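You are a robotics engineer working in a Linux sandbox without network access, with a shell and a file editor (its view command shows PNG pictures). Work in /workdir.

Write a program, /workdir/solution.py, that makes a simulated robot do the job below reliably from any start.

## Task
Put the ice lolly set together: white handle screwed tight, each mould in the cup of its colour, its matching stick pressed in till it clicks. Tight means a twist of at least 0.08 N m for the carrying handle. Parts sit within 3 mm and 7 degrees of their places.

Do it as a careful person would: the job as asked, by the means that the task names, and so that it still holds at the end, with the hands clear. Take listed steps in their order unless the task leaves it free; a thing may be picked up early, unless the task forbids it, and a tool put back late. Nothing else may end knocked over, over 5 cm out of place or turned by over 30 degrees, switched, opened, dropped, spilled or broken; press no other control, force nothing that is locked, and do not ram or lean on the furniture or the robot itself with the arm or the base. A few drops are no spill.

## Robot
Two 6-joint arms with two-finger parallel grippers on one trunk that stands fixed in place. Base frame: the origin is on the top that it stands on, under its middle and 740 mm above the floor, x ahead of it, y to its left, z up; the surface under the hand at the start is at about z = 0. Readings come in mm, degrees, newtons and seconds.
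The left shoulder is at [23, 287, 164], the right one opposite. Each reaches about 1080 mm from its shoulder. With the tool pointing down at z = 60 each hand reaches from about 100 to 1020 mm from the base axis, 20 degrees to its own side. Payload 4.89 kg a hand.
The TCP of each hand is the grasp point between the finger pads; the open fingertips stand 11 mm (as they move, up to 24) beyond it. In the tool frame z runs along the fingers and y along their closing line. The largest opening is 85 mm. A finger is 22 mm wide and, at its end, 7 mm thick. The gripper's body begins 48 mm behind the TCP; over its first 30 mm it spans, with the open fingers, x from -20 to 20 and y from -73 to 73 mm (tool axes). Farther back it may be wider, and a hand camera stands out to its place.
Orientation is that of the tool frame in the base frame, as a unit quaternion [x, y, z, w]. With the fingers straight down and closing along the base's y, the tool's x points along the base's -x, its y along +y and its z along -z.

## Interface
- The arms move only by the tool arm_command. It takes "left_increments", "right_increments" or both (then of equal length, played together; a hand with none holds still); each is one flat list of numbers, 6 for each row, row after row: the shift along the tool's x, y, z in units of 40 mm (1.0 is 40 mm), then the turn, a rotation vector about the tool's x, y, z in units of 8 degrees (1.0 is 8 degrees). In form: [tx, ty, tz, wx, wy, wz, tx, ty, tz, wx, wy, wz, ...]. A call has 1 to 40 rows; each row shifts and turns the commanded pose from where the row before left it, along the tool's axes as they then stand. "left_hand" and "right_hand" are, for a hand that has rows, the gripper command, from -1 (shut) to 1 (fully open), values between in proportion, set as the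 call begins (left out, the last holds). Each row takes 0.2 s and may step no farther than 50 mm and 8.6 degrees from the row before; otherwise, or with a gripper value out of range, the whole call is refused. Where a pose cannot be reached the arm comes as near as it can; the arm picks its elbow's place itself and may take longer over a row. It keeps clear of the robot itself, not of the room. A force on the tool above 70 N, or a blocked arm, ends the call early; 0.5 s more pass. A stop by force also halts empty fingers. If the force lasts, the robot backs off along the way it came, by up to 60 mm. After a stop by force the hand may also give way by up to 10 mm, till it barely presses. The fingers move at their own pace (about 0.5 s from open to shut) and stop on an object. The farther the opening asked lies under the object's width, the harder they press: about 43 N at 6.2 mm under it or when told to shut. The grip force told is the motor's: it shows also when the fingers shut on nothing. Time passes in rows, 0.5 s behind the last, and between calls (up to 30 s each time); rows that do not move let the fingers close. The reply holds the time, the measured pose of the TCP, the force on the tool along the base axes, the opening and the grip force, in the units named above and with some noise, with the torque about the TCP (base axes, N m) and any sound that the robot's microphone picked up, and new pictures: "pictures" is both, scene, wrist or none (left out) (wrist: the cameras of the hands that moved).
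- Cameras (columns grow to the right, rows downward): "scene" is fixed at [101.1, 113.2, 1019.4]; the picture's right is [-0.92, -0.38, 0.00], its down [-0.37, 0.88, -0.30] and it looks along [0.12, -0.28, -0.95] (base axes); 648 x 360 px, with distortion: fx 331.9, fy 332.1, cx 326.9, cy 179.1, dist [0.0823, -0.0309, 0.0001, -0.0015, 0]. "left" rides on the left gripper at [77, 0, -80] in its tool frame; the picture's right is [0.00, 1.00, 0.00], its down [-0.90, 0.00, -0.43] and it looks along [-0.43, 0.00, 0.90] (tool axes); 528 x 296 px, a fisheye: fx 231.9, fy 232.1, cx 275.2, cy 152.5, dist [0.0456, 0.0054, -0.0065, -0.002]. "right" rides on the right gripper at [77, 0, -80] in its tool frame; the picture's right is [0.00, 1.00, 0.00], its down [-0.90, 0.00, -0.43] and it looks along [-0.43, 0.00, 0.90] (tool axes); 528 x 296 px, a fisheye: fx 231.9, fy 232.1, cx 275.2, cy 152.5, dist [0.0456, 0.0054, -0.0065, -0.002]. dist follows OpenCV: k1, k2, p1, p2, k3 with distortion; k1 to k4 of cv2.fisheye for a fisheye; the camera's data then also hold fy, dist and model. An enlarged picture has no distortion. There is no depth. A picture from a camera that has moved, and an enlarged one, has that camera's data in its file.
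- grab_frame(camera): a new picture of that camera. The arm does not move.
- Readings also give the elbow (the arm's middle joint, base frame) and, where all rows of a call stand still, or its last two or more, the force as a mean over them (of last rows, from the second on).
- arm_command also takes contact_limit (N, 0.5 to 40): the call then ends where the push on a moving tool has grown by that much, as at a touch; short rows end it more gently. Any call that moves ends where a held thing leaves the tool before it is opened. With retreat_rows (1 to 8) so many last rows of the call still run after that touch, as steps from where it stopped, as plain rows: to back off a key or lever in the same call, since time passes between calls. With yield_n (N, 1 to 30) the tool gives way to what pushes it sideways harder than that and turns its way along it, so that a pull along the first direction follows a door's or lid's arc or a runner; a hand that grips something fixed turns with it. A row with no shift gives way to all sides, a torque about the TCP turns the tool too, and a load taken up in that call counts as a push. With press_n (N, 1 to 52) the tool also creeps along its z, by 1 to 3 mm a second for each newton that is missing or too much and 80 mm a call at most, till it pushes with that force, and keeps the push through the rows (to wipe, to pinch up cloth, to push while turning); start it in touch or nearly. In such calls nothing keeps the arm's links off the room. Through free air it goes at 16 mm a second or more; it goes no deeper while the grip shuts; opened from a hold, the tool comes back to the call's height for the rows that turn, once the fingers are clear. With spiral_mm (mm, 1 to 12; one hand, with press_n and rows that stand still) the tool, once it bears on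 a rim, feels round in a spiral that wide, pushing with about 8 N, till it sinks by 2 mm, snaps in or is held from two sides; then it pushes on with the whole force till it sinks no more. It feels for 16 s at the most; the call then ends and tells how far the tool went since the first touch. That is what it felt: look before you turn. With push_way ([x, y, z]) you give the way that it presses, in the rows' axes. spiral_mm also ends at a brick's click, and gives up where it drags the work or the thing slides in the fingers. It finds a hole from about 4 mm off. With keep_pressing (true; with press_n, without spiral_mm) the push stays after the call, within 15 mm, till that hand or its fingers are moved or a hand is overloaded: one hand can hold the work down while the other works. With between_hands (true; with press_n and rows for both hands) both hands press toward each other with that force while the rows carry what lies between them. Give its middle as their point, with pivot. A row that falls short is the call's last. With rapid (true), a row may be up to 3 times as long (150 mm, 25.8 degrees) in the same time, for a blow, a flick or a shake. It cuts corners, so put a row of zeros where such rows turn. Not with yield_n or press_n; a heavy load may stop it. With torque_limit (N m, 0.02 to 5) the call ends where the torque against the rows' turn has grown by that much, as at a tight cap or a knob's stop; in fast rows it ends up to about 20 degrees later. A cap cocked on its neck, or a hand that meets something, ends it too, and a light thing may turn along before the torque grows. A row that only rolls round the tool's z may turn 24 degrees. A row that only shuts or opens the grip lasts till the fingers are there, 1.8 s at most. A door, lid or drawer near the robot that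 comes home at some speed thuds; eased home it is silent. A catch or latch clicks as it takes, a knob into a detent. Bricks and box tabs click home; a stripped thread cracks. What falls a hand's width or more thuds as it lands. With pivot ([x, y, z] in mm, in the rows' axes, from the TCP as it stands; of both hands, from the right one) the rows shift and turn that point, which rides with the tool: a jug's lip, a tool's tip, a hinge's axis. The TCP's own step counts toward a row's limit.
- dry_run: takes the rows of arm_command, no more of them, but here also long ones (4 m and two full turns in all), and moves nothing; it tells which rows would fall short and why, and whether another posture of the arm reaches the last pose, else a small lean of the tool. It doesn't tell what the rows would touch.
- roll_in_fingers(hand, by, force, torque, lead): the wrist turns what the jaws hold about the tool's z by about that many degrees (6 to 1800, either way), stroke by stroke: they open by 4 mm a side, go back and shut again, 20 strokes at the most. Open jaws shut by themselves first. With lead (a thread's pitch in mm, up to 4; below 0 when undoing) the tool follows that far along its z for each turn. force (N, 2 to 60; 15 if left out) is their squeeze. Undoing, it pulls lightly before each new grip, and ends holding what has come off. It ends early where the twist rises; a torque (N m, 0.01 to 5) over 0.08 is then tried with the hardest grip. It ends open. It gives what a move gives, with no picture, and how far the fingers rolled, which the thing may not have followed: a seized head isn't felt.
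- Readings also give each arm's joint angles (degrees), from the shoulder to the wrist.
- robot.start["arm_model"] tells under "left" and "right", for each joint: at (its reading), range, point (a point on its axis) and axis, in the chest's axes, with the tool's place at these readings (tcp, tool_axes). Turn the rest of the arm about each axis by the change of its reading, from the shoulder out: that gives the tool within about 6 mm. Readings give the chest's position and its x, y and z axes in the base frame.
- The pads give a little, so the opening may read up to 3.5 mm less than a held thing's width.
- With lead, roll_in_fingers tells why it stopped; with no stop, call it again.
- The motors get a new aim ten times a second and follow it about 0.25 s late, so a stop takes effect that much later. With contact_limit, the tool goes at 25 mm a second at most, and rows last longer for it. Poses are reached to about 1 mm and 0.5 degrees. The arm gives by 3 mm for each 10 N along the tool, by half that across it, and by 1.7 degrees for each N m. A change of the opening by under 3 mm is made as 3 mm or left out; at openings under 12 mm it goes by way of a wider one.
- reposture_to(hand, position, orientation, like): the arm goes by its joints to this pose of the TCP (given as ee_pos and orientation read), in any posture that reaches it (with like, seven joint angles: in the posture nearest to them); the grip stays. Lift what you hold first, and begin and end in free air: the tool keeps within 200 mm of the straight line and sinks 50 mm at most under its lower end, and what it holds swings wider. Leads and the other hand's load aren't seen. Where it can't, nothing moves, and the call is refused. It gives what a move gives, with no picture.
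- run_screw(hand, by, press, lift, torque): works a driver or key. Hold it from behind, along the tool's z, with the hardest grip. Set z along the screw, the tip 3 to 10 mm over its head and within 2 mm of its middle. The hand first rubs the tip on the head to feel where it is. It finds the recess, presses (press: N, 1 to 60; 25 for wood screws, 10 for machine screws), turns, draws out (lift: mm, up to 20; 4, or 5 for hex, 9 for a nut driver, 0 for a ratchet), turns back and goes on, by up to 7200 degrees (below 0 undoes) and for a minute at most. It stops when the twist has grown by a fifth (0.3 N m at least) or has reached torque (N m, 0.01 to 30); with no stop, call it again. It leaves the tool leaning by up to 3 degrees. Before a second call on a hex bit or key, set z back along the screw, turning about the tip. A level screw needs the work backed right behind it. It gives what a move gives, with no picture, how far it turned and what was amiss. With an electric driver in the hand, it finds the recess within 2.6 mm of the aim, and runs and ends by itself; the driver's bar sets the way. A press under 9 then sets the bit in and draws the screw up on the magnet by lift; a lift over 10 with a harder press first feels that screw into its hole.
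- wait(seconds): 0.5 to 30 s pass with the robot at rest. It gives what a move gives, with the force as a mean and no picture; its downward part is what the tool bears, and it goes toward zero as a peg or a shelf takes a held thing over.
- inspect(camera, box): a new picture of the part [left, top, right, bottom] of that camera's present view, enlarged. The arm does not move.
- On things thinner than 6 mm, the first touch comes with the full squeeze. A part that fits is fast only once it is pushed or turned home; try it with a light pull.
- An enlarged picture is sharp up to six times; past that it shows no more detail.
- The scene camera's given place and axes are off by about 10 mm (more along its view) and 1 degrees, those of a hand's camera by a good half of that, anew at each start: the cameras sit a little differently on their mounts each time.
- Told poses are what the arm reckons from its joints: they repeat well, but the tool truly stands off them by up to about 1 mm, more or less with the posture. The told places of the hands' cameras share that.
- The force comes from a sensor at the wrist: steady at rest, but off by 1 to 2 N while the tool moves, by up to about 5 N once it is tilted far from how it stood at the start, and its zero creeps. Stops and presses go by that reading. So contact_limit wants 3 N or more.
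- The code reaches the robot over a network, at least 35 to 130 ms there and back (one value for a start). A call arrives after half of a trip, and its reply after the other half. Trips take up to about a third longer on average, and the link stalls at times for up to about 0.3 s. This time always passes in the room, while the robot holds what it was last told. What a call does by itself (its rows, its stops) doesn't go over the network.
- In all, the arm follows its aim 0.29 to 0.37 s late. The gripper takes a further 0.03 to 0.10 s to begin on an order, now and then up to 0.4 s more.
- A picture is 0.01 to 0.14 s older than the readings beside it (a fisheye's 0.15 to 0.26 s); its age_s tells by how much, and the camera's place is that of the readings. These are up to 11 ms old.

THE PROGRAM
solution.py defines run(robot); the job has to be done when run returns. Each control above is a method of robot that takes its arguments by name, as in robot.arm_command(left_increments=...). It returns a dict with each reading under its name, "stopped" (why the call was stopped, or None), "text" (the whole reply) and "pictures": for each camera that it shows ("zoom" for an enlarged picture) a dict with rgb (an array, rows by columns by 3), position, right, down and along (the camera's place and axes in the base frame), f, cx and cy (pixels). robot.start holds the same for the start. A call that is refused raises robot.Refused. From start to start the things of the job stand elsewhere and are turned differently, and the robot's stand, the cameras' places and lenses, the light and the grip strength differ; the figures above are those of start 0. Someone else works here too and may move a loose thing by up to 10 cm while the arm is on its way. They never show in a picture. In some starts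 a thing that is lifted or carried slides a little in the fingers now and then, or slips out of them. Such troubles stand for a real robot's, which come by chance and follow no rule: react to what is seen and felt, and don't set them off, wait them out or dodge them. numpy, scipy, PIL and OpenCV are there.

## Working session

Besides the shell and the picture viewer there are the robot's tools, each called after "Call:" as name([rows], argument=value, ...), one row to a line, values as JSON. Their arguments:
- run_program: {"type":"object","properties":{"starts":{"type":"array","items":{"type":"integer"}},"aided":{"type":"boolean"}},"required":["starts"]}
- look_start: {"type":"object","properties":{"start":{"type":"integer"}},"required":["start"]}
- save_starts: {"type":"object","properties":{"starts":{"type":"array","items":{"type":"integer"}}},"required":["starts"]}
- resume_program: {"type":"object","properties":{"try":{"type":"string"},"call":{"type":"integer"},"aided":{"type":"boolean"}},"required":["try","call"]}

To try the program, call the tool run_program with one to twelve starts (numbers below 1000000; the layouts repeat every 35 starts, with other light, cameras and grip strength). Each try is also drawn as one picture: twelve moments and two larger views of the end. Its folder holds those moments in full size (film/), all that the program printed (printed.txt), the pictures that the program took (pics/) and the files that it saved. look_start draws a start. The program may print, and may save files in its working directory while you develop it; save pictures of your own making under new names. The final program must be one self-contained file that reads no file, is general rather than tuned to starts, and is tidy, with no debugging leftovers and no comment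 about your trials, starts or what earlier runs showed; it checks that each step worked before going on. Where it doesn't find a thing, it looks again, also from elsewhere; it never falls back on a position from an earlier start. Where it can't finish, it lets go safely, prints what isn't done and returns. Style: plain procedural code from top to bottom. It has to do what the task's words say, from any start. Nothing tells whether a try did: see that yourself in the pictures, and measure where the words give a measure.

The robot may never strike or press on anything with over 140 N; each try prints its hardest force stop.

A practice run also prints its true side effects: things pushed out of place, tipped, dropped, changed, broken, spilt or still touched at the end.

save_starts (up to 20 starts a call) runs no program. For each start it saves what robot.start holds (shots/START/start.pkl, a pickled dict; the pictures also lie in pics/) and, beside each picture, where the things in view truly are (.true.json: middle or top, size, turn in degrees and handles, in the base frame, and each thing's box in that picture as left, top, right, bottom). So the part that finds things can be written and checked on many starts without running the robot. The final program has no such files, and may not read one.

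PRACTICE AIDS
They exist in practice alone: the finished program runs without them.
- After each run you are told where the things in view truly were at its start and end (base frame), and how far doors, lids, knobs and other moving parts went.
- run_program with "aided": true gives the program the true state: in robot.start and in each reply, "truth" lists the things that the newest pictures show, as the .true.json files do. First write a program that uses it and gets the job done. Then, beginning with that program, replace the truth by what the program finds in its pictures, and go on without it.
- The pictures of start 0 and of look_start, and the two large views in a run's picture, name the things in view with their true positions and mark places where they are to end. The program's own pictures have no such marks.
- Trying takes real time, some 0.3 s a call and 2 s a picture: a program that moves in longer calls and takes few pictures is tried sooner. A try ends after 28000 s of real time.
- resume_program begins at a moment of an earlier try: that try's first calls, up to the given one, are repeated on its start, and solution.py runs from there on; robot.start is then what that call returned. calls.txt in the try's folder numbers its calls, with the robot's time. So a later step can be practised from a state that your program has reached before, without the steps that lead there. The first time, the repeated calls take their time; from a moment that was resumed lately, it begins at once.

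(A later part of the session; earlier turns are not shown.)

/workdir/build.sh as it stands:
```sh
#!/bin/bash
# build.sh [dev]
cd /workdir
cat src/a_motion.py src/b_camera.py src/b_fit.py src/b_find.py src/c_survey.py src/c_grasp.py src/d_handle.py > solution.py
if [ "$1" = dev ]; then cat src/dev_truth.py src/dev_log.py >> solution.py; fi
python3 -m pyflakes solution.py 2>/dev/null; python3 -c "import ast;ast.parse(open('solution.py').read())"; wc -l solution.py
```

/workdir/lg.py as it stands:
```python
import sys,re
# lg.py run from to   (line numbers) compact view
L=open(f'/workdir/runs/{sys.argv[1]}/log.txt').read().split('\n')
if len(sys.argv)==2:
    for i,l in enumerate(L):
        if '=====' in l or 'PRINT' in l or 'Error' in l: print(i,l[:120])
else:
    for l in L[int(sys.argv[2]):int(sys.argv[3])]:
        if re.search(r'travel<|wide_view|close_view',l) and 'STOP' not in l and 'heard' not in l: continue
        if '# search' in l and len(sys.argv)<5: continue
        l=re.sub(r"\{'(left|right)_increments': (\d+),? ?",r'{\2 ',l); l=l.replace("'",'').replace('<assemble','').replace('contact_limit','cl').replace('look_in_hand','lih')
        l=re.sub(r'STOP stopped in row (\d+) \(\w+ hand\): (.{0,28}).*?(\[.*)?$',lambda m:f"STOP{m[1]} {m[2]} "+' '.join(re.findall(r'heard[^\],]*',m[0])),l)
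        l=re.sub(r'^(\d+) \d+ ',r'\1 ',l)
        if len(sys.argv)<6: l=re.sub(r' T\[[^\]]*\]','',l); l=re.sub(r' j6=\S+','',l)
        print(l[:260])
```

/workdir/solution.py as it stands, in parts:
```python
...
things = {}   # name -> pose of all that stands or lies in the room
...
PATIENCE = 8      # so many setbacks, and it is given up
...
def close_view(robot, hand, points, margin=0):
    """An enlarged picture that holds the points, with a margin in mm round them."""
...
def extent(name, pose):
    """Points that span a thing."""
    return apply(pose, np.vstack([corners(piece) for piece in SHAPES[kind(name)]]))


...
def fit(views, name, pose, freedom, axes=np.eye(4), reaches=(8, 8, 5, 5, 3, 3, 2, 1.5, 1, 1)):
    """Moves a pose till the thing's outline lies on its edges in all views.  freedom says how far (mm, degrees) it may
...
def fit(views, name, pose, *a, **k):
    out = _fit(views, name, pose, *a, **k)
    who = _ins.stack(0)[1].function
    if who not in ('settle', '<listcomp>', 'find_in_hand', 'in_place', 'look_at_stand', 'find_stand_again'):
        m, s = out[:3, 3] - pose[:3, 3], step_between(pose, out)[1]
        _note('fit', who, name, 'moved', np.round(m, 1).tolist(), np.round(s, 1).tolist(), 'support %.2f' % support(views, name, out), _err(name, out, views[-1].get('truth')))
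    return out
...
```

Call:
resume_program(try="026_start236", call=288, aided=true)

```text
start 236: the program ran to its end; ended at 795 s after 101 calls; force stops 0; side effects: none; picture: runs/031_start236/film.png
truly, at the start (base frame, mm): lolly stand middle [312.0, -49.0, 19.0], turned -86.0 degrees; yellow lolly mould middle [442.0, 15.0, 41.0], turned 174.0 degrees; green lolly mould middle [310.0, 112.0, 41.0], turned -124.0 degrees; orange lolly mould middle [283.0, 279.0, 41.0], turned -86.0 degrees; pink lolly mould middle [145.0, 173.0, 41.0], turned -81.0 degrees; blue lolly mould middle [510.0, 251.0, 41.0], turned 130.0 degrees; purple lolly mould middle [446.0, 99.0, 41.0], turned 152.0 degrees; carrying handle middle [317.0, 171.0, 16.0], turned -1.0 degrees; yellow lolly stick middle [487.0, -319.0, 23.0], turned 137.0 degrees; green lolly stick middle [130.0, -225.0, 24.0], turned 144.0 degrees; orange lolly stick middle [158.0, 61.0, 24.0], turned 79.0 degrees; pink lolly stick middle [220.0, -331.0, 24.0], turned 117.0 degrees; blue lolly stick middle [354.0, -389.0, 23.0], turned -83.0 degrees; purple lolly stick middle [136.0, -126.0, 24.0], turned 174.0 degrees; leaflet middle [599.0, -26.0, 133.0], turned -91.0 degrees; stick holder middle [344.0, -259.0, 31.0], turned -102.0 degrees
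truly, at the end (base frame, mm): lolly stand middle [312.0, -49.0, 19.0], turned -86.0 degrees; yellow lolly mould middle [316.0, -109.0, 49.0], turned 171.0 degrees; green lolly mould middle [366.0, -76.0, 49.0], turned -107.0 degrees; orange lolly mould middle [362.0, -16.0, 49.0], turned 66.0 degrees; pink lolly mould middle [308.0, 10.0, 49.0], turned -175.0 degrees; blue lolly mould middle [259.0, -23.0, 49.0], turned 61.0 degrees; purple lolly mould middle [262.0, -84.0, 49.0], turned 119.0 degrees; carrying handle middle [312.0, -49.0, 86.0], turned 1.0 degrees; yellow lolly stick middle [487.0, -319.0, 23.0], turned 137.0 degrees; green lolly stick middle [130.0, -225.0, 24.0], turned 144.0 degrees; orange lolly stick middle [158.0, 61.0, 24.0], turned 79.0 degrees; pink lolly stick middle [220.0, -331.0, 24.0], turned 117.0 degrees; blue lolly stick middle [354.0, -389.0, 23.0], turned -83.0 degrees; purple lolly stick middle [136.0, -126.0, 24.0], turned 174.0 degrees; stick holder middle [344.0, -259.0, 31.0], turned -102.0 degrees; small lemon half middle [350.0, 360.0, 18.0], turned -90.0 degrees
purple mould: the right hand did not arrive (stopped in row 28 (right hand): the held thing left the tool; the commanded pose is now the measured one)
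CRASH TimeoutError('enough')
calls 98 t 794.5 real 386
```

```bash
cd /workdir; grep "#\|STOP" runs/031_start236/log.txt | grep -v "in place True\|search .* stick" | cut -c1-150 | head -20
```

```text
   # fit find_furniture holder moved [-0.1, -1.2, -0.0] [0.0, 0.0, 0.1] support 0.92 err [0.9, -0.2, -0.0] tilt 0.0/0.0
   # search purple mould ([406.0, 15.0, 17.0], 'support 0.72', 'err [0.1, -0.3, -0.5] tilt 88.0/88.0')
   # taken end for end [-0.58  0.81  0.03]
   # =========== assemble purple mould
   # fit look_closely purple mould moved [1.4, -0.8, 0.0] [-4.4, 0.0, 0.1] support 0.48 err [1.4, -1.2, -0.5] tilt 88.0/88.0
   # fit look_closely purple mould moved [0.4, 0.3, 0.1] [-0.4, 0.2, 0.0] support 0.80 err [0.5, -0.0, -0.4] tilt 88.2/88.0
   # fit look_closely purple mould moved [0.3, -0.7, -0.0] [-0.1, -0.1, 0.0] support 0.75 err [0.8, -0.8, -0.4] tilt 88.2/88.0
   # fit look_closely purple mould moved [0.3, -0.6, -0.0] [-4.2, 0.0, 0.1] support 0.52 err [0.8, -0.6, -0.5] tilt 88.0/88.0
46 173 686.1 travel<meet<hand_over  {'right_increments': 34} r:[400.1, 82.6, 143.9] F[-0.3, -3.6, 1.9] T[0.14, -0.04, -0.02] w0.0 g31.7 j6=90.1 STOP s
   # PRINT purple mould: the right hand did not arrive (stopped in row 28 (right hand): the held thing left the tool; the commanded pose is now the me
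   # fit survey stand moved [-0.4, -0.2, 0.0] [0.0, 0.0, -0.0] support 0.74 err [0.1, -1.1] yaw -0.0
   # fit survey stand moved [0.1, 0.9, 0.0] [0.0, 0.0, 2.0] support 0.74 err [0.1, -1.1] yaw -0.0
   # fit find_furniture holder moved [-0.2, -1.8, -0.0] [0.0, -0.0, 0.2] support 0.89 err [0.8, -0.8, -0.0] tilt 0.0/0.0
   # search purple mould ([469.0, 198.0, 17.0], 'support 0.82', 'err [-0.7, 0.6, -0.5] tilt 88.0/88.0')
   # =========== assemble purple mould
   # fit look_closely purple mould moved [0.5, -0.8, 0.1] [-0.1, 0.0, -0.0] support 0.90 err [-0.2, -0.2, -0.4] tilt 88.0/88.0
   # fit look_closely purple mould moved [-0.5, -1.3, -0.0] [3.9, 0.2, -0.1] support 0.55 err [-1.2, -0.7, -0.5] tilt 88.0/88.0
   # in hand True purple mould [13.6, -1.1, 13.1] moved [0.1, -1.1, -1.2] 0.4 support 0.78 err [1.3, 0.8, 1.1] tilt 48.8/49.0
   # in hand True purple mould [0.4, -1.1, 43.1] moved [0.5, -1.1, 0.7] 0.4 support 0.82 err [1.7, 1.3, 0.9] tilt 48.6/49.0
   # stand moved [-0.3, 1.3] 0.1 support 0.51 err [1.3, -0.8] yaw 0.0
```

```bash
cd /workdir && python mkresume2.py 236 800 "purple mould,yellow stick,green stick,orange stick,pink stick,blue stick,purple stick" "purple mould" && cat >> solution.py <<'E'
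_look_closely, _blind = look_closely, [1]
def look_closely(robot, hand, name):
    if not _blind: return _look_closely(robot, hand, name)
    _blind.clear()
    views = [close_view(robot, hand, extent(name, things[name]), 8)]
    things[name] = fit(views, name, things[name], (1, 1, 0.3, 0.5, 0.5, 0.3))
E
```

```text
1652 solution.py
```

Call:
resume_program(try="026_start236", call=288, aided=true)

```text
start 236: the program ran to its end; ended at 1157 s after 240 calls; force stops 0; side effects: none; picture: runs/032_start236/film.png
truly, at the start (base frame, mm): lolly stand middle [312.0, -49.0, 19.0], turned -86.0 degrees; yellow lolly mould middle [442.0, 15.0, 41.0], turned 174.0 degrees; green lolly mould middle [310.0, 112.0, 41.0], turned -124.0 degrees; orange lolly mould middle [283.0, 279.0, 41.0], turned -86.0 degrees; pink lolly mould middle [145.0, 173.0, 41.0], turned -81.0 degrees; blue lolly mould middle [510.0, 251.0, 41.0], turned 130.0 degrees; purple lolly mould middle [446.0, 99.0, 41.0], turned 152.0 degrees; carrying handle middle [317.0, 171.0, 16.0], turned -1.0 degrees; yellow lolly stick middle [487.0, -319.0, 23.0], turned 137.0 degrees; green lolly stick middle [130.0, -225.0, 24.0], turned 144.0 degrees; orange lolly stick middle [158.0, 61.0, 24.0], turned 79.0 degrees; pink lolly stick middle [220.0, -331.0, 24.0], turned 117.0 degrees; blue lolly stick middle [354.0, -389.0, 23.0], turned -83.0 degrees; purple lolly stick middle [136.0, -126.0, 24.0], turned 174.0 degrees; leaflet middle [599.0, -26.0, 133.0], turned -91.0 degrees; stick holder middle [344.0, -259.0, 31.0], turned -102.0 degrees
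truly, at the end (base frame, mm): lolly stand middle [303.0, -54.0, 19.0], turned -85.0 degrees; yellow lolly mould middle [309.0, -114.0, 49.0], turned 173.0 degrees; green lolly mould middle [358.0, -80.0, 49.0], turned -106.0 degrees; orange lolly mould middle [352.0, -20.0, 49.0], turned 67.0 degrees; pink lolly mould middle [299.0, 5.0, 49.0], turned -175.0 degrees; blue lolly mould middle [249.0, -28.0, 49.0], turned 61.0 degrees; purple lolly mould middle [254.0, -89.0, 49.0], turned 123.0 degrees; carrying handle middle [303.0, -54.0, 86.0], turned 2.0 degrees; yellow lolly stick middle [487.0, -319.0, 23.0], turned 137.0 degrees; green lolly stick middle [130.0, -225.0, 24.0], turned 144.0 degrees; orange lolly stick middle [158.0, 61.0, 24.0], turned 79.0 degrees; pink lolly stick middle [220.0, -331.0, 24.0], turned 117.0 degrees; blue lolly stick middle [354.0, -389.0, 23.0], turned -83.0 degrees; purple lolly stick middle [136.0, -126.0, 24.0], turned 174.0 degrees; stick holder middle [344.0, -259.0, 31.0], turned -102.0 degrees; leaflet middle [599.0, -26.0, 133.0], turned -91.0 degrees
purple mould: the purple mould does not go in
purple mould: the purple mould does not go in
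purple mould: the purple mould has to be taken anew
purple mould: the purple mould has left the left hand
CRASH TimeoutError('enough')
calls 237 t 1157.1 real 1377
```

```bash
cd /workdir; grep "#" runs/032_start236/log.txt | grep -v "in place True\|search .* stick\|stand moved\|furniture" | cut -c1-140 | awk '!/in hand/ || ++k<4' | head -40
```

```text
   # search purple mould ([406.0, 15.0, 17.0], 'support 0.71', 'err [0.2, -0.2, -0.5] tilt 88.0/88.0')
   # taken end for end [-0.58  0.82  0.03]
   # =========== assemble purple mould
   # fit look_closely purple mould moved [1.8, -0.1, -0.1] [-0.0, -0.1, -0.0] support 0.42 err [2.0, -0.3, -0.6] tilt 87.9/88.0
   # in hand True purple mould [-25.4, 1.0, 16.5] moved [1.2, 1.0, -1.1] 0.3 support 0.53 err [-0.6, -1.4, -1.8] tilt 38.4/137.0
   # in hand True purple mould [0.2, -0.7, 44.2] moved [0.9, -0.7, 1.8] 1.3 support 0.57 err [-1.9, -2.0, -2.7] tilt 38.6/140.0
   # in hand True purple mould [-0.0, -0.2, 45.5] moved [-0.2, 0.5, 1.3] 0.5 support 0.53 err [0.0, -0.4, -5.4] tilt 0.5/178.0
   # PRINT purple mould: the purple mould does not go in
   # =========== assemble purple mould
   # PRINT purple mould: the purple mould does not go in
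   # =========== assemble purple mould
   # PRINT purple mould: the purple mould has to be taken anew
   # search purple mould ([364.0, 209.0, 41.0], 'support 0.74', 'err [-0.7, -0.2, 0.0] tilt 180.0/180.0')
   # =========== assemble purple mould
   # fit look_closely purple mould moved [0.1, -1.0, 0.0] [0.0, -0.0, -0.1] support 0.73 err [-0.6, -1.3, 0.0] tilt 180.0/180.0
   # fit look_closely purple mould moved [-2.5, -3.0, -0.0] [-0.0, 0.0, 0.1] support 0.28 err [-3.2, -3.2, -0.0] tilt 0.0/180.0
   # PRINT purple mould: the purple mould has left the left hand
   # search purple mould ([420.0, 131.0, 17.0], 'support 0.87', 'err [-0.4, 0.0, -0.5] tilt 88.0/88.0')
   # =========== assemble purple mould
   # fit look_closely purple mould moved [1.2, -0.5, 0.1] [0.2, -0.2, -0.0] support 0.89 err [0.9, -0.5, -0.4] tilt 87.9/88.0
   # fit look_closely purple mould moved [0.3, 0.3, 0.0] [-4.4, -0.2, 0.1] support 0.55 err [-0.0, 0.3, -0.5] tilt 88.0/88.0
   # Traceback (most recent call last):
```

```bash
cd /workdir && n=$(grep -n "has left the left" runs/032_start236/log.txt | cut -d: -f1); python lg.py 032_start236 $((n-8)) $n | cut -c1-200; ./build.sh; awk 'length>120' solution.py; cp solution.py solution_033.py; cp -r src src_033
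```

```text
   # fit look_closely purple mould moved [0.1, -1.0, 0.0] [0.0, -0.0, -0.1] support 0.73 err [-0.6, -1.3, 0.0] tilt 180.0/180.0
   # fit look_closely purple mould moved [-2.5, -3.0, -0.0] [-0.0, 0.0, 0.1] support 0.28 err [-3.2, -3.2, -0.0] tilt 0.0/180.0
181 1046.6 slide<pick_up  {1 } l:[389.4, 203.4, 104.0] F[-1.0, 0.0, -1.2] w49.6 g0.1  
182 1049.3 slide<pick_up  {10 cl: 4} l:[371.3, 205.5, 68.0] F[-1.0, 0.1, -1.2] w49.6 g0.0  
183 1050.8 set_opening<grip<pick_up  {3 left_hand: -1.0} l:[371.4, 205.5, 68.1] F[-0.9, 0.1, -1.1] w32.5 g40.5  
184 1052.1 lift  {2 } l:[371.0, 206.5, 137.8] F[-1.2, 0.1, -1.5] w22.0 g0.8  
185 1052.5 set_opening<has_hold<check_hold  {3 left_hand: -1.0} l:[371.1, 206.5, 137.7] F[-1.2, 0.1, -1.7] w0.0 g32.8 STOP1 the held thing left the tool 
   # PRINT purple mould: the purple mould has left the left hand
1541 solution.py
```

Call:
run_program(starts=[246,247,248,249,250,251,252,253,254,255,256,257], aided=false)

```text
start 246: the program ran to its end; ended at 929 s after 458 calls; force stops 0; side effects: none; picture: runs/033_start246/film.png
truly, at the start (base frame, mm): lolly stand middle [308.0, -11.0, 19.0], turned -89.0 degrees; yellow lolly mould middle [224.0, 141.0, 41.0], turned 49.0 degrees; green lolly mould middle [482.0, 306.0, 41.0], turned 98.0 degrees; orange lolly mould middle [326.0, 298.0, 41.0], turned 159.0 degrees; pink lolly mould middle [317.0, 129.0, 41.0], turned 123.0 degrees; blue lolly mould middle [351.0, 224.0, 41.0], turned -103.0 degrees; purple lolly mould middle [131.0, 200.0, 41.0], turned -159.0 degrees; carrying handle middle [455.0, 180.0, 16.0], turned -121.0 degrees; yellow lolly stick middle [456.0, -9.0, 24.0], turned -101.0 degrees; green lolly stick middle [146.0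, -245.0, 24.0], turned 140.0 degrees; orange lolly stick middle [450.0, -207.0, 23.0], turned -132.0 degrees; pink lolly stick middle [137.0, -157.0, 24.0], turned -170.0 degrees; blue lolly stick middle [139.0, -11.0, 23.0], turned -120.0 degrees; purple lolly stick middle [238.0, -164.0, 57.0], turned -90.0 degrees; leaflet middle [617.0, 23.0, 133.0], turned -91.0 degrees; stick holder middle [310.0, -200.0, 31.0], turned -90.0 degrees
truly, at the end (base frame, mm): lolly stand middle [309.0, -12.0, 19.0], turned -89.0 degrees; yellow lolly mould middle [310.0, -72.0, 49.0], turned -38.0 degrees; green lolly mould middle [361.0, -42.0, 49.0], turned -134.0 degrees; orange lolly mould middle [361.0, 19.0, 49.0], turned -176.0 degrees; pink lolly mould middle [308.0, 47.0, 49.0], turned -117.0 degrees; blue lolly mould middle [257.0, 17.0, 49.0], turned 42.0 degrees; purple lolly mould middle [257.0, -43.0, 49.0], turned 55.0 degrees; carrying handle middle [309.0, -12.0, 86.0], turned 121.0 degrees; yellow lolly stick middle [310.0, -72.0, 85.0], turned 91.0 degrees; green lolly stick middle [361.0, -42.0, 85.0], turned 91.0 degrees; orange lolly stick middle [361.0, 19.0, 85.0], turned 91.0 degrees; pink lolly stick middle [308.0, 47.0, 85.0], turned 91.0 degrees; blue lolly stick middle [257.0, 17.0, 85.0], turned -89.0 degrees; purple lolly stick middle [257.0, -43.0, 85.0], turned 104.0 degrees; stick holder middle [310.0, -200.0, 31.0], turned -90.0 degrees; small lemon half middle [350.0, 410.0, 18.0], turned -90.0 degrees
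yellow stick: the yellow stick has left the right hand
The set is put together.

start 247: the program ran to its end; ended at 858 s after 430 calls; force stops 0; side effects: none; picture: runs/033_start247/film.png
truly, at the start (base frame, mm): lolly stand middle [240.0, 0.0, 19.0], turned -97.0 degrees; yellow lolly mould middle [168.0, 181.0, 41.0], turned -137.0 degrees; green lolly mould middle [367.0, 307.0, 41.0], turned 135.0 degrees; orange lolly mould middle [95.0, 74.0, 41.0], turned -55.0 degrees; pink lolly mould middle [251.0, 240.0, 41.0], turned -88.0 degrees; blue lolly mould middle [183.0, 301.0, 41.0], turned 122.0 degrees; purple lolly mould middle [386.0, 189.0, 41.0], turned 67.0 degrees; carrying handle middle [303.0, 176.0, 16.0], turned 34.0 degrees; yellow lolly stick middle [332.0, -164.0, 57.0], turned -90.0 degrees; green lolly stick middle [231.0, -328.0, 24.0], turned -77.0 degrees; orange lolly stick middle [328.0, -318.0, 24.0], turned 99.0 degrees; pink lolly stick middle [420.0, -176.0, 21.0], turned 108.0 degrees; blue lolly stick middle [84.0, -207.0, 23.0], turned 80.0 degrees; purple lolly stick middle [418.0, -29.0, 23.0], turned 105.0 degrees; leaflet middle [559.0, 15.0, 133.0], turned -90.0 degrees; stick holder middle [260.0, -200.0, 31.0], turned -90.0 degrees
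truly, at the end (base frame, mm): lolly stand middle [241.0, -1.0, 19.0], turned -100.0 degrees; yellow lolly mould middle [231.0, -60.0, 49.0], turned -78.0 degrees; green lolly mould middle [286.0, -40.0, 49.0], turned -126.0 degrees; orange lolly mould middle [298.0, 20.0, 49.0], turned 174.0 degrees; pink lolly mould middle [250.0, 59.0, 49.0], turned 155.0 degrees; blue lolly mould middle [194.0, 37.0, 49.0], turned -41.0 degrees; purple lolly mould middle [184.0, -22.0, 49.0], turned 61.0 degrees; carrying handle middle [241.0, -1.0, 86.0], turned -79.0 degrees; yellow lolly stick middle [231.0, -60.0, 85.0], turned 80.0 degrees; green lolly stick middle [286.0, -40.0, 85.0], turned 79.0 degrees; orange lolly stick middle [298.0, 20.0, 85.0], turned 80.0 degrees; pink lolly stick middle [250.0, 59.0, 85.0], turned -100.0 degrees; blue lolly stick middle [194.0, 37.0, 85.0], turned -100.0 degrees; purple lolly stick middle [184.0, -22.0, 85.0], turned 80.0 degrees; small lemon half middle [300.0, 410.0, 18.0], turned -90.0 degrees; stick holder middle [260.0, -200.0, 31.0], turned -90.0 degrees
The set is put together.

start 248: the program ran to its end; ended at 858 s after 440 calls; force stops 0; side effects: none; picture: runs/033_start248/film.png
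truly, at the start (base frame, mm): lolly stand middle [300.0, 15.0, 19.0], turned -90.0 degrees; yellow lolly mould middle [233.0, 202.0, 41.0], turned -41.0 degrees; green lolly mould middle [230.0, 353.0, 41.0], turned 45.0 degrees; pink lolly mould middle [320.0, 187.0, 41.0], turned 113.0 degrees; blue lolly mould middle [423.0, 47.0, 41.0], turned 86.0 degrees; purple lolly mould middle [427.0, -49.0, 41.0], turned 108.0 degrees; carrying handle middle [409.0, 203.0, 16.0], turned -70.0 degrees; yellow lolly stick middle [457.0, -166.0, 24.0], turned -75.0 degrees; green lolly stick middle [149.0, -29.0, 23.0], turned 108.0 degrees; orange lolly stick middle [165.0, 74.0, 24.0], turned 56.0 degrees; pink lolly stick middle [472.0, -300.0, 24.0], turned -49.0 degrees; blue lolly stick middle [213.0, -344.0, 24.0], turned -64.0 degrees; purple lolly stick middle [150.0, -148.0, 23.0], turned -83.0 degrees; leaflet middle [614.0, 18.0, 133.0], turned -90.0 degrees; stick holder middle [310.0, -200.0, 31.0], turned -90.0 degrees; small lemon half middle [350.0, 410.0, 18.0], turned -90.0 degrees
truly, at the end (base frame, mm): lolly stand middle [301.0, 14.0, 19.0], turned -89.0 degrees; yellow lolly mould middle [303.0, -46.0, 49.0], turned -15.0 degrees; green lolly mould middle [355.0, -15.0, 49.0], turned 92.0 degrees; orange lolly mould middle [353.0, 45.0, 49.0], turned -149.0 degrees; pink lolly mould middle [300.0, 74.0, 49.0], turned -29.0 degrees; blue lolly mould middle [249.0, 42.0, 49.0], turned 70.0 degrees; purple lolly mould middle [249.0, -18.0, 49.0], turned 144.0 degrees; carrying handle middle [301.0, 14.0, 86.0], turned -74.0 degrees; yellow lolly stick middle [303.0, -46.0, 85.0], turned 92.0 degrees; green lolly stick middle [355.0, -15.0,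 85.0], turned -89.0 degrees; orange lolly stick middle [353.0, 45.0, 85.0], turned -89.0 degrees; pink lolly stick middle [300.0, 74.0, 85.0], turned -88.0 degrees; blue lolly stick middle [249.0, 42.0, 85.0], turned -89.0 degrees; purple lolly stick middle [249.0, -18.0, 85.0], turned 92.0 degrees; stick holder middle [310.0, -200.0, 31.0], turned -90.0 degrees; small lemon half middle [350.0, 410.0, 18.0], turned -90.0 degrees
The set is put together.

start 249: the program ran to its end; ended at 968 s after 486 calls; force stops 0; side effects: none; picture: runs/033_start249/film.png
truly, at the start (base frame, mm): lolly stand middle [286.0, -15.0, 19.0], turned 1.0 degrees; yellow lolly mould middle [334.0, 285.0, 41.0], turned -157.0 degrees; green lolly mould middle [408.0, 264.0, 41.0], turned -137.0 degrees; orange lolly mould middle [314.0, 192.0, 41.0], turned -19.0 degrees; pink lolly mould middle [463.0, 103.0, 41.0], turned -121.0 degrees; blue lolly mould middle [185.0, 349.0, 41.0], turned 127.0 degrees; purple lolly mould middle [205.0, 129.0, 41.0], turned 154.0 degrees; carrying handle middle [164.0, 239.0, 16.0], turned 37.0 degrees; yellow lolly stick middle [369.0, -163.0, 57.0], turned -91.0 degrees; green lolly stick middle [151.0, -46.0, 24.0], turned -17.0 degrees; orange lolly stick middle [469.0, -2.0, 23.0], turned -70.0 degrees; pink lolly stick middle [381.0, -317.0, 24.0], turned 74.0 degrees; blue lolly stick middle [464.0, -102.0, 23.0], turned 58.0 degrees; purple lolly stick middle [95.0, -103.0, 23.0], turned 153.0 degrees; leaflet middle [612.0, -11.0, 133.0], turned -90.0 degrees; stick holder middle [297.0, -198.0, 31.0], turned -91.0 degrees
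truly, at the end (base frame, mm): lolly stand middle [285.0, -16.0, 19.0], turned 1.0 degrees; yellow lolly mould middle [345.0, -15.0, 49.0], turned -142.0 degrees; green lolly mould middle [314.0, 37.0, 49.0], turned -74.0 degrees; orange lolly mould middle [253.0, 36.0, 49.0], turned 154.0 degrees; pink lolly mould middle [224.0, -17.0, 49.0], turned 116.0 degrees; blue lolly mould middle [255.0, -68.0, 49.0], turned 131.0 degrees; purple lolly mould middle [316.0, -67.0, 49.0], turned 104.0 degrees; carrying handle middle [285.0, -16.0, 86.0], turned -52.0 degrees; yellow lolly stick middle [345.0, -15.0, 85.0], turned 141.0 degrees; green lolly stick middle [314.0, 37.0, 85.0], turned 1.0 degrees; orange lolly stick middle [253.0, 36.0, 85.0], turned 1.0 degrees; pink lolly stick middle [224.0, -17.0, 85.0], turned -179.0 degrees; blue lolly stick middle [255.0, -68.0, 85.0], turned -179.0 degrees; purple lolly stick middle [316.0, -67.0, 85.0], turned 1.0 degrees; small lemon half middle [350.0, 410.0, 18.0], turned -90.0 degrees; stick holder middle [297.0, -198.0, 31.0], turned -91.0 degrees
blue mould: the blue mould has to be taken anew
The set is put together.

start 250: the program ran to its end; ended at 1109 s after 561 calls; force stops 0; side effects: none; picture: runs/033_start250/film.png
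truly, at the start (base frame, mm): lolly stand middle [300.0, -35.0, 19.0], turned -90.0 degrees; yellow lolly mould middle [450.0, -19.0, 41.0], turned 10.0 degrees; green lolly mould middle [143.0, 165.0, 41.0], turned -103.0 degrees; orange lolly mould middle [172.0, 316.0, 41.0], turned 104.0 degrees; pink lolly mould middle [129.0, -88.0, 41.0], turned 100.0 degrees; blue lolly mould middle [156.0, 22.0, 41.0], turned -103.0 degrees; purple lolly mould middle [390.0, 190.0, 41.0], turned -165.0 degrees; carrying handle middle [309.0, 120.0, 16.0], turned -12.0 degrees; yellow lolly stick middle [318.0, -370.0, 24.0], turned -169.0 degrees; green lolly stick middle [259.0, -357.0, 24.0], turned -2.0 degrees; orange lolly stick middle [467.0, -266.0, 23.0], turned -133.0 degrees; pink lolly stick middle [470.0, -347.0, 24.0], turned -62.0 degrees; blue lolly stick middle [440.0, -143.0, 23.0], turned -43.0 degrees; purple lolly stick middle [144.0, -266.0, 24.0], turned -38.0 degrees; leaflet middle [613.0, -46.0, 133.0], turned -91.0 degrees; stick holder middle [310.0, -250.0, 31.0], turned -90.0 degrees
truly, at the end (base frame, mm): lolly stand middle [301.0, -34.0, 19.0], turned -89.0 degrees; yellow lolly mould middle [302.0, -94.0, 49.0], turned -18.0 degrees; green lolly mould middle [354.0, -63.0, 49.0], turned -176.0 degrees; orange lolly mould middle [353.0, -3.0, 49.0], turned -104.0 degrees; pink lolly mould middle [300.0, 26.0, 49.0], turned -69.0 degrees; blue lolly mould middle [249.0, -5.0, 49.0], turned 91.0 degrees; purple lolly mould middle [249.0, -66.0, 49.0], turned -25.0 degrees; carrying handle middle [301.0, -34.0, 86.0], turned 47.0 degrees; yellow lolly stick middle [302.0, -94.0, 85.0], turned 91.0 degrees; green lolly stick middle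 [354.0, -63.0, 85.0], turned 91.0 degrees; orange lolly stick middle [353.0, -3.0, 85.0], turned 92.0 degrees; pink lolly stick middle [300.0, 26.0, 85.0], turned 92.0 degrees; blue lolly stick middle [249.0, -5.0, 85.0], turned -89.0 degrees; purple lolly stick middle [249.0, -66.0, 85.0], turned -89.0 degrees; stick holder middle [310.0, -250.0, 31.0], turned -90.0 degrees; small lemon half middle [350.0, 360.0, 18.0], turned -90.0 degrees
yellow stick: the yellow stick has left the right hand
purple stick: the purple stick has left the right hand
purple stick: the purple stick has left the right hand
purple stick: the purple stick has left the right hand
The set is put together.

start 251: the program ran to its end; ended at 783 s after 419 calls; force stops 0; side effects: none; picture: runs/033_start251/film.png
truly, at the start (base frame, mm): lolly stand middle [300.0, 15.0, 19.0], turned -90.0 degrees; yellow lolly mould middle [433.0, 273.0, 41.0], turned 180.0 degrees; green lolly mould middle [428.0, 23.0, 41.0], turned 177.0 degrees; orange lolly mould middle [249.0, 357.0, 41.0], turned 103.0 degrees; pink lolly mould middle [243.0, 157.0, 41.0], turned -161.0 degrees; blue lolly mould middle [170.0, 103.0, 41.0], turned 24.0 degrees; purple lolly mould middle [335.0, 217.0, 41.0], turned -67.0 degrees; carrying handle middle [437.0, 109.0, 16.0], turned 33.0 degrees; yellow lolly stick middle [364.0, -154.0, 57.0], turned -96.0 degrees; green lolly stick middle [342.0, -290.0, 24.0], turned 121.0 degrees; orange lolly stick middle [229.0, -324.0, 23.0], turned 61.0 degrees; pink lolly stick middle [357.0, -226.0, 57.0], turned -96.0 degrees; blue lolly stick middle [167.0, -38.0, 23.0], turned -120.0 degrees; purple lolly stick middle [118.0, -210.0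, 24.0], turned -155.0 degrees; leaflet middle [609.0, 15.0, 133.0], turned -90.0 degrees; leaflet middle [609.0, 675.0, 133.0], turned -90.0 degrees
truly, at the end (base frame, mm): lolly stand middle [299.0, 15.0, 19.0], turned -90.0 degrees; yellow lolly mould middle [299.0, -45.0, 49.0], turned -108.0 degrees; green lolly mould middle [352.0, -15.0, 49.0], turned 63.0 degrees; orange lolly mould middle [351.0, 45.0, 49.0], turned 7.0 degrees; pink lolly mould middle [299.0, 76.0, 49.0], turned -176.0 degrees; blue lolly mould middle [246.0, 44.0, 49.0], turned 68.0 degrees; purple lolly mould middle [247.0, -15.0, 49.0], turned 1.0 degrees; carrying handle middle [299.0, 15.0, 86.0], turned -61.0 degrees; yellow lolly stick middle [299.0, -45.0, 85.0], turned 90.0 degrees; green lolly stick middle [352.0, -15.0, 85.0], turned 91.0 degrees; orange lolly stick middle [351.0, 45.0, 85.0], turned 90.0 degrees; pink lolly stick middle [299.0, 76.0, 85.0], turned -89.0 degrees; blue lolly stick middle [246.0, 44.0, 85.0], turned -90.0 degrees; purple lolly stick middle [247.0, -15.0, 85.0], turned 90.0 degrees; small lemon half middle [350.0, 410.0, 18.0], turned -90.0 degrees; stick holder middle [288.0, -183.0, 31.0], turned -96.0 degrees
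The set is put together.

start 252: the program ran to its end; ended at 878 s after 437 calls; force stops 0; side effects: none; picture: runs/033_start252/film.png
truly, at the start (base frame, mm): lolly stand middle [301.0, -48.0, 19.0], turned -88.0 degrees; yellow lolly mould middle [344.0, 203.0, 41.0], turned 72.0 degrees; green lolly mould middle [155.0, 107.0, 41.0], turned -105.0 degrees; orange lolly mould middle [372.0, 267.0, 41.0], turned 91.0 degrees; pink lolly mould middle [336.0, 86.0, 41.0], turned -93.0 degrees; blue lolly mould middle [96.0, 14.0, 41.0], turned -133.0 degrees; purple lolly mould middle [83.0, 122.0, 41.0], turned 5.0 degrees; carrying handle middle [464.0, 75.0, 16.0], turned 72.0 degrees; yellow lolly stick middle [228.0, -376.0, 24.0], turned -111.0 degrees; green lolly stick middle [238.0, -286.0, 57.0], turned -90.0 degrees; orange lolly stick middle [167.0, -155.0, 24.0], turned -93.0 degrees; pink lolly stick middle [312.0, -361.0, 24.0], turned 78.0 degrees; blue lolly stick middle [459.0, -195.0, 24.0], turned 146.0 degrees; purple lolly stick middle [130.0, -258.0, 24.0], turned -157.0 degrees; leaflet middle [613.0, -52.0, 133.0], turned -90.0 degrees; stick holder middle [310.0, -250.0, 31.0], turned -90.0 degrees
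truly, at the end (base frame, mm): lolly stand middle [300.0, -49.0, 19.0], turned -89.0 degrees; yellow lolly mould middle [302.0, -109.0, 49.0], turned 80.0 degrees; green lolly mould middle [353.0, -79.0, 49.0], turned 4.0 degrees; orange lolly mould middle [352.0, -18.0, 49.0], turned -140.0 degrees; pink lolly mould middle [299.0, 11.0, 49.0], turned 129.0 degrees; blue lolly mould middle [248.0, -20.0, 49.0], turned -5.0 degrees; purple lolly mould middle [249.0, -81.0, 49.0], turned 15.0 degrees; carrying handle middle [300.0, -49.0, 86.0], turned -91.0 degrees; yellow lolly stick middle [302.0, -109.0, 85.0], turned -89.0 degrees; green lolly stick middle [353.0, -79.0, 85.0], turned 91.0 degrees; orange lolly stick middle [352.0, -18.0, 85.0], turned 91.0 degrees; pink lolly stick middle [299.0, 11.0, 85.0], turned -89.0 degrees; blue lolly stick middle [248.0, -20.0, 85.0], turned -88.0 degrees; purple lolly stick middle [249.0, -81.0, 85.0], turned -88.0 degrees; stick holder middle [310.0, -250.0, 31.0], turned -90.0 degrees; small lemon half middle [350.0, 360.0, 18.0], turned -90.0 degrees
The set is put together.

start 253: the program ran to its end; ended at 1069 s after 543 calls; force stops 0; side effects: none; picture: runs/033_start253/film.png
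truly, at the start (base frame, mm): lolly stand middle [269.0, -20.0, 19.0], turned 89.0 degrees; yellow lolly mould middle [413.0, 50.0, 41.0], turned 174.0 degrees; green lolly mould middle [230.0, 216.0, 41.0], turned -112.0 degrees; orange lolly mould middle [151.0, 304.0, 41.0], turned -167.0 degrees; pink lolly mould middle [414.0, -74.0, 41.0], turned -48.0 degrees; blue lolly mould middle [429.0, 257.0, 41.0], turned -26.0 degrees; purple lolly mould middle [157.0, 147.0, 41.0], turned -12.0 degrees; carrying handle middle [317.0, 131.0, 16.0], turned -10.0 degrees; yellow lolly stick middle [463.0, -218.0, 23.0], turned 133.0 degrees; green lolly stick middle [377.0, -344.0, 24.0], turned -89.0 degrees; orange lolly stick middle [442.0, 110.0, 24.0], turned -1.0 degrees; pink lolly stick middle [154.0, -222.0, 24.0], turned -139.0 degrees; blue lolly stick middle [475.0, -143.0, 24.0], turned -89.0 degrees; purple lolly stick middle [238.0, -164.0, 57.0], turned -90.0 degrees; leaflet middle [609.0, 15.0, 133.0], turned -90.0 degrees; stick holder middle [310.0, -200.0, 31.0], turned -90.0 degrees
truly, at the end (base frame, mm): lolly stand middle [268.0, -20.0, 19.0], turned 84.0 degrees; yellow lolly mould middle [275.0, 40.0, 49.0], turned 118.0 degrees; green lolly mould middle [220.0, 16.0, 49.0], turned -157.0 degrees; orange lolly mould middle [213.0, -45.0, 49.0], turned 113.0 degrees; pink lolly mould middle [261.0, -79.0, 49.0], turned 158.0 degrees; blue lolly mould middle [316.0, -55.0, 49.0], turned 114.0 degrees; purple lolly mould middle [322.0, 5.0, 49.0], turned 62.0 degrees; carrying handle middle [268.0, -20.0, 86.0], turned 116.0 degrees; yellow lolly stick middle [275.0, 40.0, 85.0], turned -96.0 degrees; green lolly stick middle [220.0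, 16.0, 85.0], turned -96.0 degrees; orange lolly stick middle [213.0, -45.0, 85.0], turned -95.0 degrees; pink lolly stick middle [261.0, -79.0, 85.0], turned -96.0 degrees; blue lolly stick middle [316.0, -55.0, 85.0], turned 84.0 degrees; purple lolly stick middle [322.0, 5.0, 85.0], turned 113.0 degrees; stick holder middle [310.0, -200.0, 31.0], turned -90.0 degrees; small lemon half middle [350.0, 410.0, 18.0], turned -90.0 degrees
yellow mould: the yellow mould has left the right hand
purple mould: the left hand did not arrive (stopped in row 4 (left hand): the held thing left the tool; the commanded pose is now the measured one)
purple mould: the right hand did not arrive (stopped in row 16 (right hand): the held thing left the tool; the commanded pose is now the measured one)
The set is put together.

start 254: the program ran to its end; ended at 982 s after 503 calls; force stops 0; side effects: none; picture: runs/033_start254/film.png
truly, at the start (base frame, mm): lolly stand middle [205.0, -2.0, 19.0], turned 86.0 degrees; yellow lolly mould middle [428.0, 179.0, 41.0], turned -103.0 degrees; green lolly mould middle [317.0, 132.0, 41.0], turned 164.0 degrees; orange lolly mould middle [164.0, 228.0, 41.0], turned -89.0 degrees; pink lolly mould middle [253.0, 173.0, 41.0], turned -19.0 degrees; blue lolly mould middle [453.0, -7.0, 41.0], turned -104.0 degrees; purple lolly mould middle [270.0, 252.0, 41.0], turned 64.0 degrees; carrying handle middle [458.0, -141.0, 16.0], turned -127.0 degrees; yellow lolly stick middle [469.0, -216.0, 24.0], turned 1.0 degrees; green lolly stick middle [372.0, 25.0, 24.0], turned 117.0 degrees; orange lolly stick middle [365.0, -98.0, 24.0], turned 157.0 degrees; pink lolly stick middle [260.0, -374.0, 23.0],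 turned -78.0 degrees; blue lolly stick middle [343.0, -406.0, 24.0], turned -92.0 degrees; purple lolly stick middle [447.0, -372.0, 24.0], turned -88.0 degrees; leaflet middle [609.0, -35.0, 133.0], turned -90.0 degrees; stick holder middle [310.0, -250.0, 31.0], turned -90.0 degrees
truly, at the end (base frame, mm): lolly stand middle [206.0, -2.0, 19.0], turned 86.0 degrees; yellow lolly mould middle [210.0, 57.0, 49.0], turned 108.0 degrees; green lolly mould middle [156.0, 31.0, 49.0], turned 112.0 degrees; orange lolly mould middle [153.0, -29.0, 49.0], turned -90.0 degrees; pink lolly mould middle [203.0, -62.0, 49.0], turned 46.0 degrees; blue lolly mould middle [256.0, -36.0, 49.0], turned -99.0 degrees; purple lolly mould middle [260.0, 24.0, 49.0], turned -175.0 degrees; carrying handle middle [206.0, -2.0, 86.0], turned -78.0 degrees; yellow lolly stick middle [210.0, 57.0, 85.0], turned 86.0 degrees; green lolly stick middle [156.0, 31.0, 85.0], turned -94.0 degrees; orange lolly stick middle [153.0, -29.0, 85.0], turned -94.0 degrees; pink lolly stick middle [203.0, -62.0, 85.0], turned 86.0 degrees; blue lolly stick middle [256.0, -36.0, 85.0], turned -93.0 degrees; purple lolly stick middle [260.0, 24.0, 85.0], turned 86.0 degrees; stick holder middle [310.0, -250.0, 31.0], turned -90.0 degrees; small lemon half middle [350.0, 360.0, 18.0], turned -90.0 degrees
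purple mould: the left hand did not arrive (stopped in row 6 (left hand): the held thing left the tool; the commanded pose is now the measured one)
blue stick: the blue stick is not where it was
The set is put together.

start 255: the program ran to its end; ended at 872 s after 442 calls; force stops 0; side effects: none; picture: runs/033_start255/film.png
truly, at the start (base frame, mm): lolly stand middle [199.0, -47.0, 19.0], turned -107.0 degrees; yellow lolly mould middle [138.0, 108.0, 41.0], turned -146.0 degrees; green lolly mould middle [380.0, 100.0, 41.0], turned 43.0 degrees; orange lolly mould middle [158.0, 271.0, 41.0], turned 92.0 degrees; pink lolly mould middle [421.0, 166.0, 41.0], turned 163.0 degrees; blue lolly mould middle [397.0, 266.0, 41.0], turned 15.0 degrees; purple lolly mould middle [447.0, -133.0, 41.0], turned -108.0 degrees; carrying handle middle [276.0, 211.0, 16.0], turned -147.0 degrees; yellow lolly stick middle [162.0, -265.0, 24.0], turned -54.0 degrees; green lolly stick middle [338.0, -361.0, 24.0], turned 134.0 degrees; orange lolly stick middle [204.0, -369.0, 24.0], turned -142.0 degrees; pink lolly stick middle [461.0, -55.0, 23.0], turned 72.0 degrees; blue lolly stick middle [371.0, -29.0, 24.0], turned -69.0 degrees; purple lolly stick middle [463.0, -246.0, 24.0], turned -77.0 degrees; leaflet middle [617.0, -29.0, 133.0], turned -91.0 degrees; stick holder middle [310.0, -250.0, 31.0], turned -90.0 degrees
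truly, at the end (base frame, mm): lolly stand middle [198.0, -47.0, 19.0], turned -121.0 degrees; yellow lolly mould middle [167.0, -98.0, 49.0], turned -10.0 degrees; green lolly mould middle [228.0, -100.0, 49.0], turned -131.0 degrees; orange lolly mould middle [259.0, -49.0, 49.0], turned 3.0 degrees; pink lolly mould middle [229.0, 4.0, 49.0], turned 107.0 degrees; blue lolly mould middle [169.0, 5.0, 49.0], turned -7.0 degrees; purple lolly mould middle [139.0, -45.0, 49.0], turned 67.0 degrees; carrying handle middle [198.0, -47.0, 86.0], turned 105.0 degrees; yellow lolly stick middle [167.0, -98.0, 85.0], turned -121.0 degrees; green lolly stick middle [228.0, -100.0, 85.0], turned 59.0 degrees; orange lolly stick middle [259.0, -49.0, 85.0], turned 58.0 degrees; pink lolly stick middle [229.0, 4.0, 85.0], turned -121.0 degrees; blue lolly stick middle [169.0, 5.0, 85.0], turned -121.0 degrees; purple lolly stick middle [139.0, -45.0, 85.0], turned -121.0 degrees; stick holder middle [310.0, -250.0, 31.0], turned -90.0 degrees; small lemon half middle [350.0, 360.0, 18.0], turned -90.0 degrees
The set is put together.

start 256: the program ran to its end; ended at 909 s after 462 calls; force stops 0; side effects: none; picture: runs/033_start256/film.png
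truly, at the start (base frame, mm): lolly stand middle [258.0, -57.0, 19.0], turned -7.0 degrees; yellow lolly mould middle [445.0, -14.0, 41.0], turned 25.0 degrees; green lolly mould middle [371.0, 139.0, 41.0], turned 61.0 degrees; orange lolly mould middle [79.0, 37.0, 41.0], turned -81.0 degrees; pink lolly mould middle [274.0, 217.0, 41.0], turned 147.0 degrees; blue lolly mould middle [448.0, 132.0, 41.0], turned 47.0 degrees; purple lolly mould middle [230.0, 85.0, 41.0], turned 112.0 degrees; carrying handle middle [400.0, 271.0, 16.0], turned 17.0 degrees; yellow lolly stick middle [274.0, -362.0, 24.0], turned -9.0 degrees; green lolly stick middle [238.0, -286.0, 57.0], turned -90.0 degrees; orange lolly stick middle [420.0, -96.0, 23.0], turned -134.0 degrees; pink lolly stick middle [121.0, -213.0, 24.0], turned 144.0 degrees; blue lolly stick middle [461.0, -214.0, 24.0], turned -164.0 degrees; purple lolly stick middle [486.0, -301.0, 24.0], turned -41.0 degrees; leaflet middle [609.0, -35.0, 133.0], turned -90.0 degrees; stick holder middle [310.0, -250.0, 31.0], turned -90.0 degrees
truly, at the end (base frame, mm): lolly stand middle [257.0, -57.0, 19.0], turned -25.0 degrees; yellow lolly mould middle [311.0, -81.0, 49.0], turned 178.0 degrees; green lolly mould middle [306.0, -22.0, 49.0], turned -140.0 degrees; orange lolly mould middle [251.0, 4.0, 49.0], turned 29.0 degrees; pink lolly mould middle [203.0, -32.0, 49.0], turned 68.0 degrees; blue lolly mould middle [208.0, -92.0, 49.0], turned 36.0 degrees; purple lolly mould middle [262.0, -117.0, 49.0], turned 169.0 degrees; carrying handle middle [257.0, -57.0, 86.0], turned 90.0 degrees; yellow lolly stick middle [311.0, -81.0, 85.0], turned 156.0 degrees; green lolly stick middle [306.0, -22.0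, 85.0], turned 155.0 degrees; orange lolly stick middle [251.0, 4.0, 85.0], turned 157.0 degrees; pink lolly stick middle [203.0, -32.0, 85.0], turned -23.0 degrees; blue lolly stick middle [208.0, -92.0, 85.0], turned -24.0 degrees; purple lolly stick middle [262.0, -117.0, 85.0], turned -25.0 degrees; stick holder middle [310.0, -250.0, 31.0], turned -90.0 degrees; small lemon half middle [350.0, 360.0, 18.0], turned -90.0 degrees
blue stick: the blue stick has left the right hand
The set is put together.

start 257: the program ran to its end; ended at 1006 s after 500 calls; force stops 0; side effects: none; picture: runs/033_start257/film.png
truly, at the start (base frame, mm): lolly stand middle [232.0, -6.0, 19.0], turned -89.0 degrees; yellow lolly mould middle [249.0, 311.0, 41.0], turned 64.0 degrees; green lolly mould middle [278.0, 155.0, 41.0], turned -35.0 degrees; orange lolly mould middle [80.0, 195.0, 41.0], turned 45.0 degrees; pink lolly mould middle [346.0, 200.0, 41.0], turned 125.0 degrees; blue lolly mould middle [182.0, 224.0, 41.0], turned -23.0 degrees; purple lolly mould middle [426.0, 290.0, 41.0], turned 6.0 degrees; carrying handle middle [383.0, -58.0, 16.0], turned -89.0 degrees; yellow lolly stick middle [70.0, -187.0, 24.0], turned -135.0 degrees; green lolly stick middle [404.0, -276.0, 24.0], turned -165.0 degrees; orange lolly stick middle [91.0, -263.0, 24.0], turned 120.0 degrees; pink lolly stick middle [271.0, -342.0, 24.0], turned -61.0 degrees; purple lolly stick middle [188.0, -164.0, 57.0], turned -90.0 degrees; leaflet middle [553.0, -32.0, 133.0], turned -88.0 degrees; small lemon half middle [300.0, 410.0, 18.0], turned -90.0 degrees; stick holder middle [260.0, -200.0, 31.0], turned -90.0 degrees
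truly, at the end (base frame, mm): lolly stand middle [232.0, -7.0, 19.0], turned -89.0 degrees; yellow lolly mould middle [233.0, -66.0, 49.0], turned -165.0 degrees; green lolly mould middle [285.0, -36.0, 49.0], turned -161.0 degrees; orange lolly mould middle [284.0, 24.0, 49.0], turned 10.0 degrees; pink lolly mould middle [231.0, 53.0, 49.0], turned 113.0 degrees; blue lolly mould middle [179.0, 22.0, 49.0], turned 38.0 degrees; purple lolly mould middle [181.0, -38.0, 49.0], turned 111.0 degrees; carrying handle middle [232.0, -7.0, 86.0], turned -179.0 degrees; yellow lolly stick middle [233.0, -66.0, 85.0], turned 91.0 degrees; green lolly stick middle [285.0, -36.0, 85.0], turned 91.0 degrees; orange lolly stick middle [284.0, 24.0, 85.0], turned 87.0 degrees; pink lolly stick middle [231.0, 53.0, 85.0], turned -89.0 degrees; blue lolly stick middle [179.0, 22.0, 85.0], turned -89.0 degrees; purple lolly stick middle [181.0, -38.0, 85.0], turned 91.0 degrees; small lemon half middle [300.0, 410.0, 18.0], turned -90.0 degrees; stick holder middle [260.0, -200.0, 31.0], turned -90.0 degrees
orange stick: the orange stick has to be taken anew
orange stick: the orange stick is not fast yet
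The set is put together.
```

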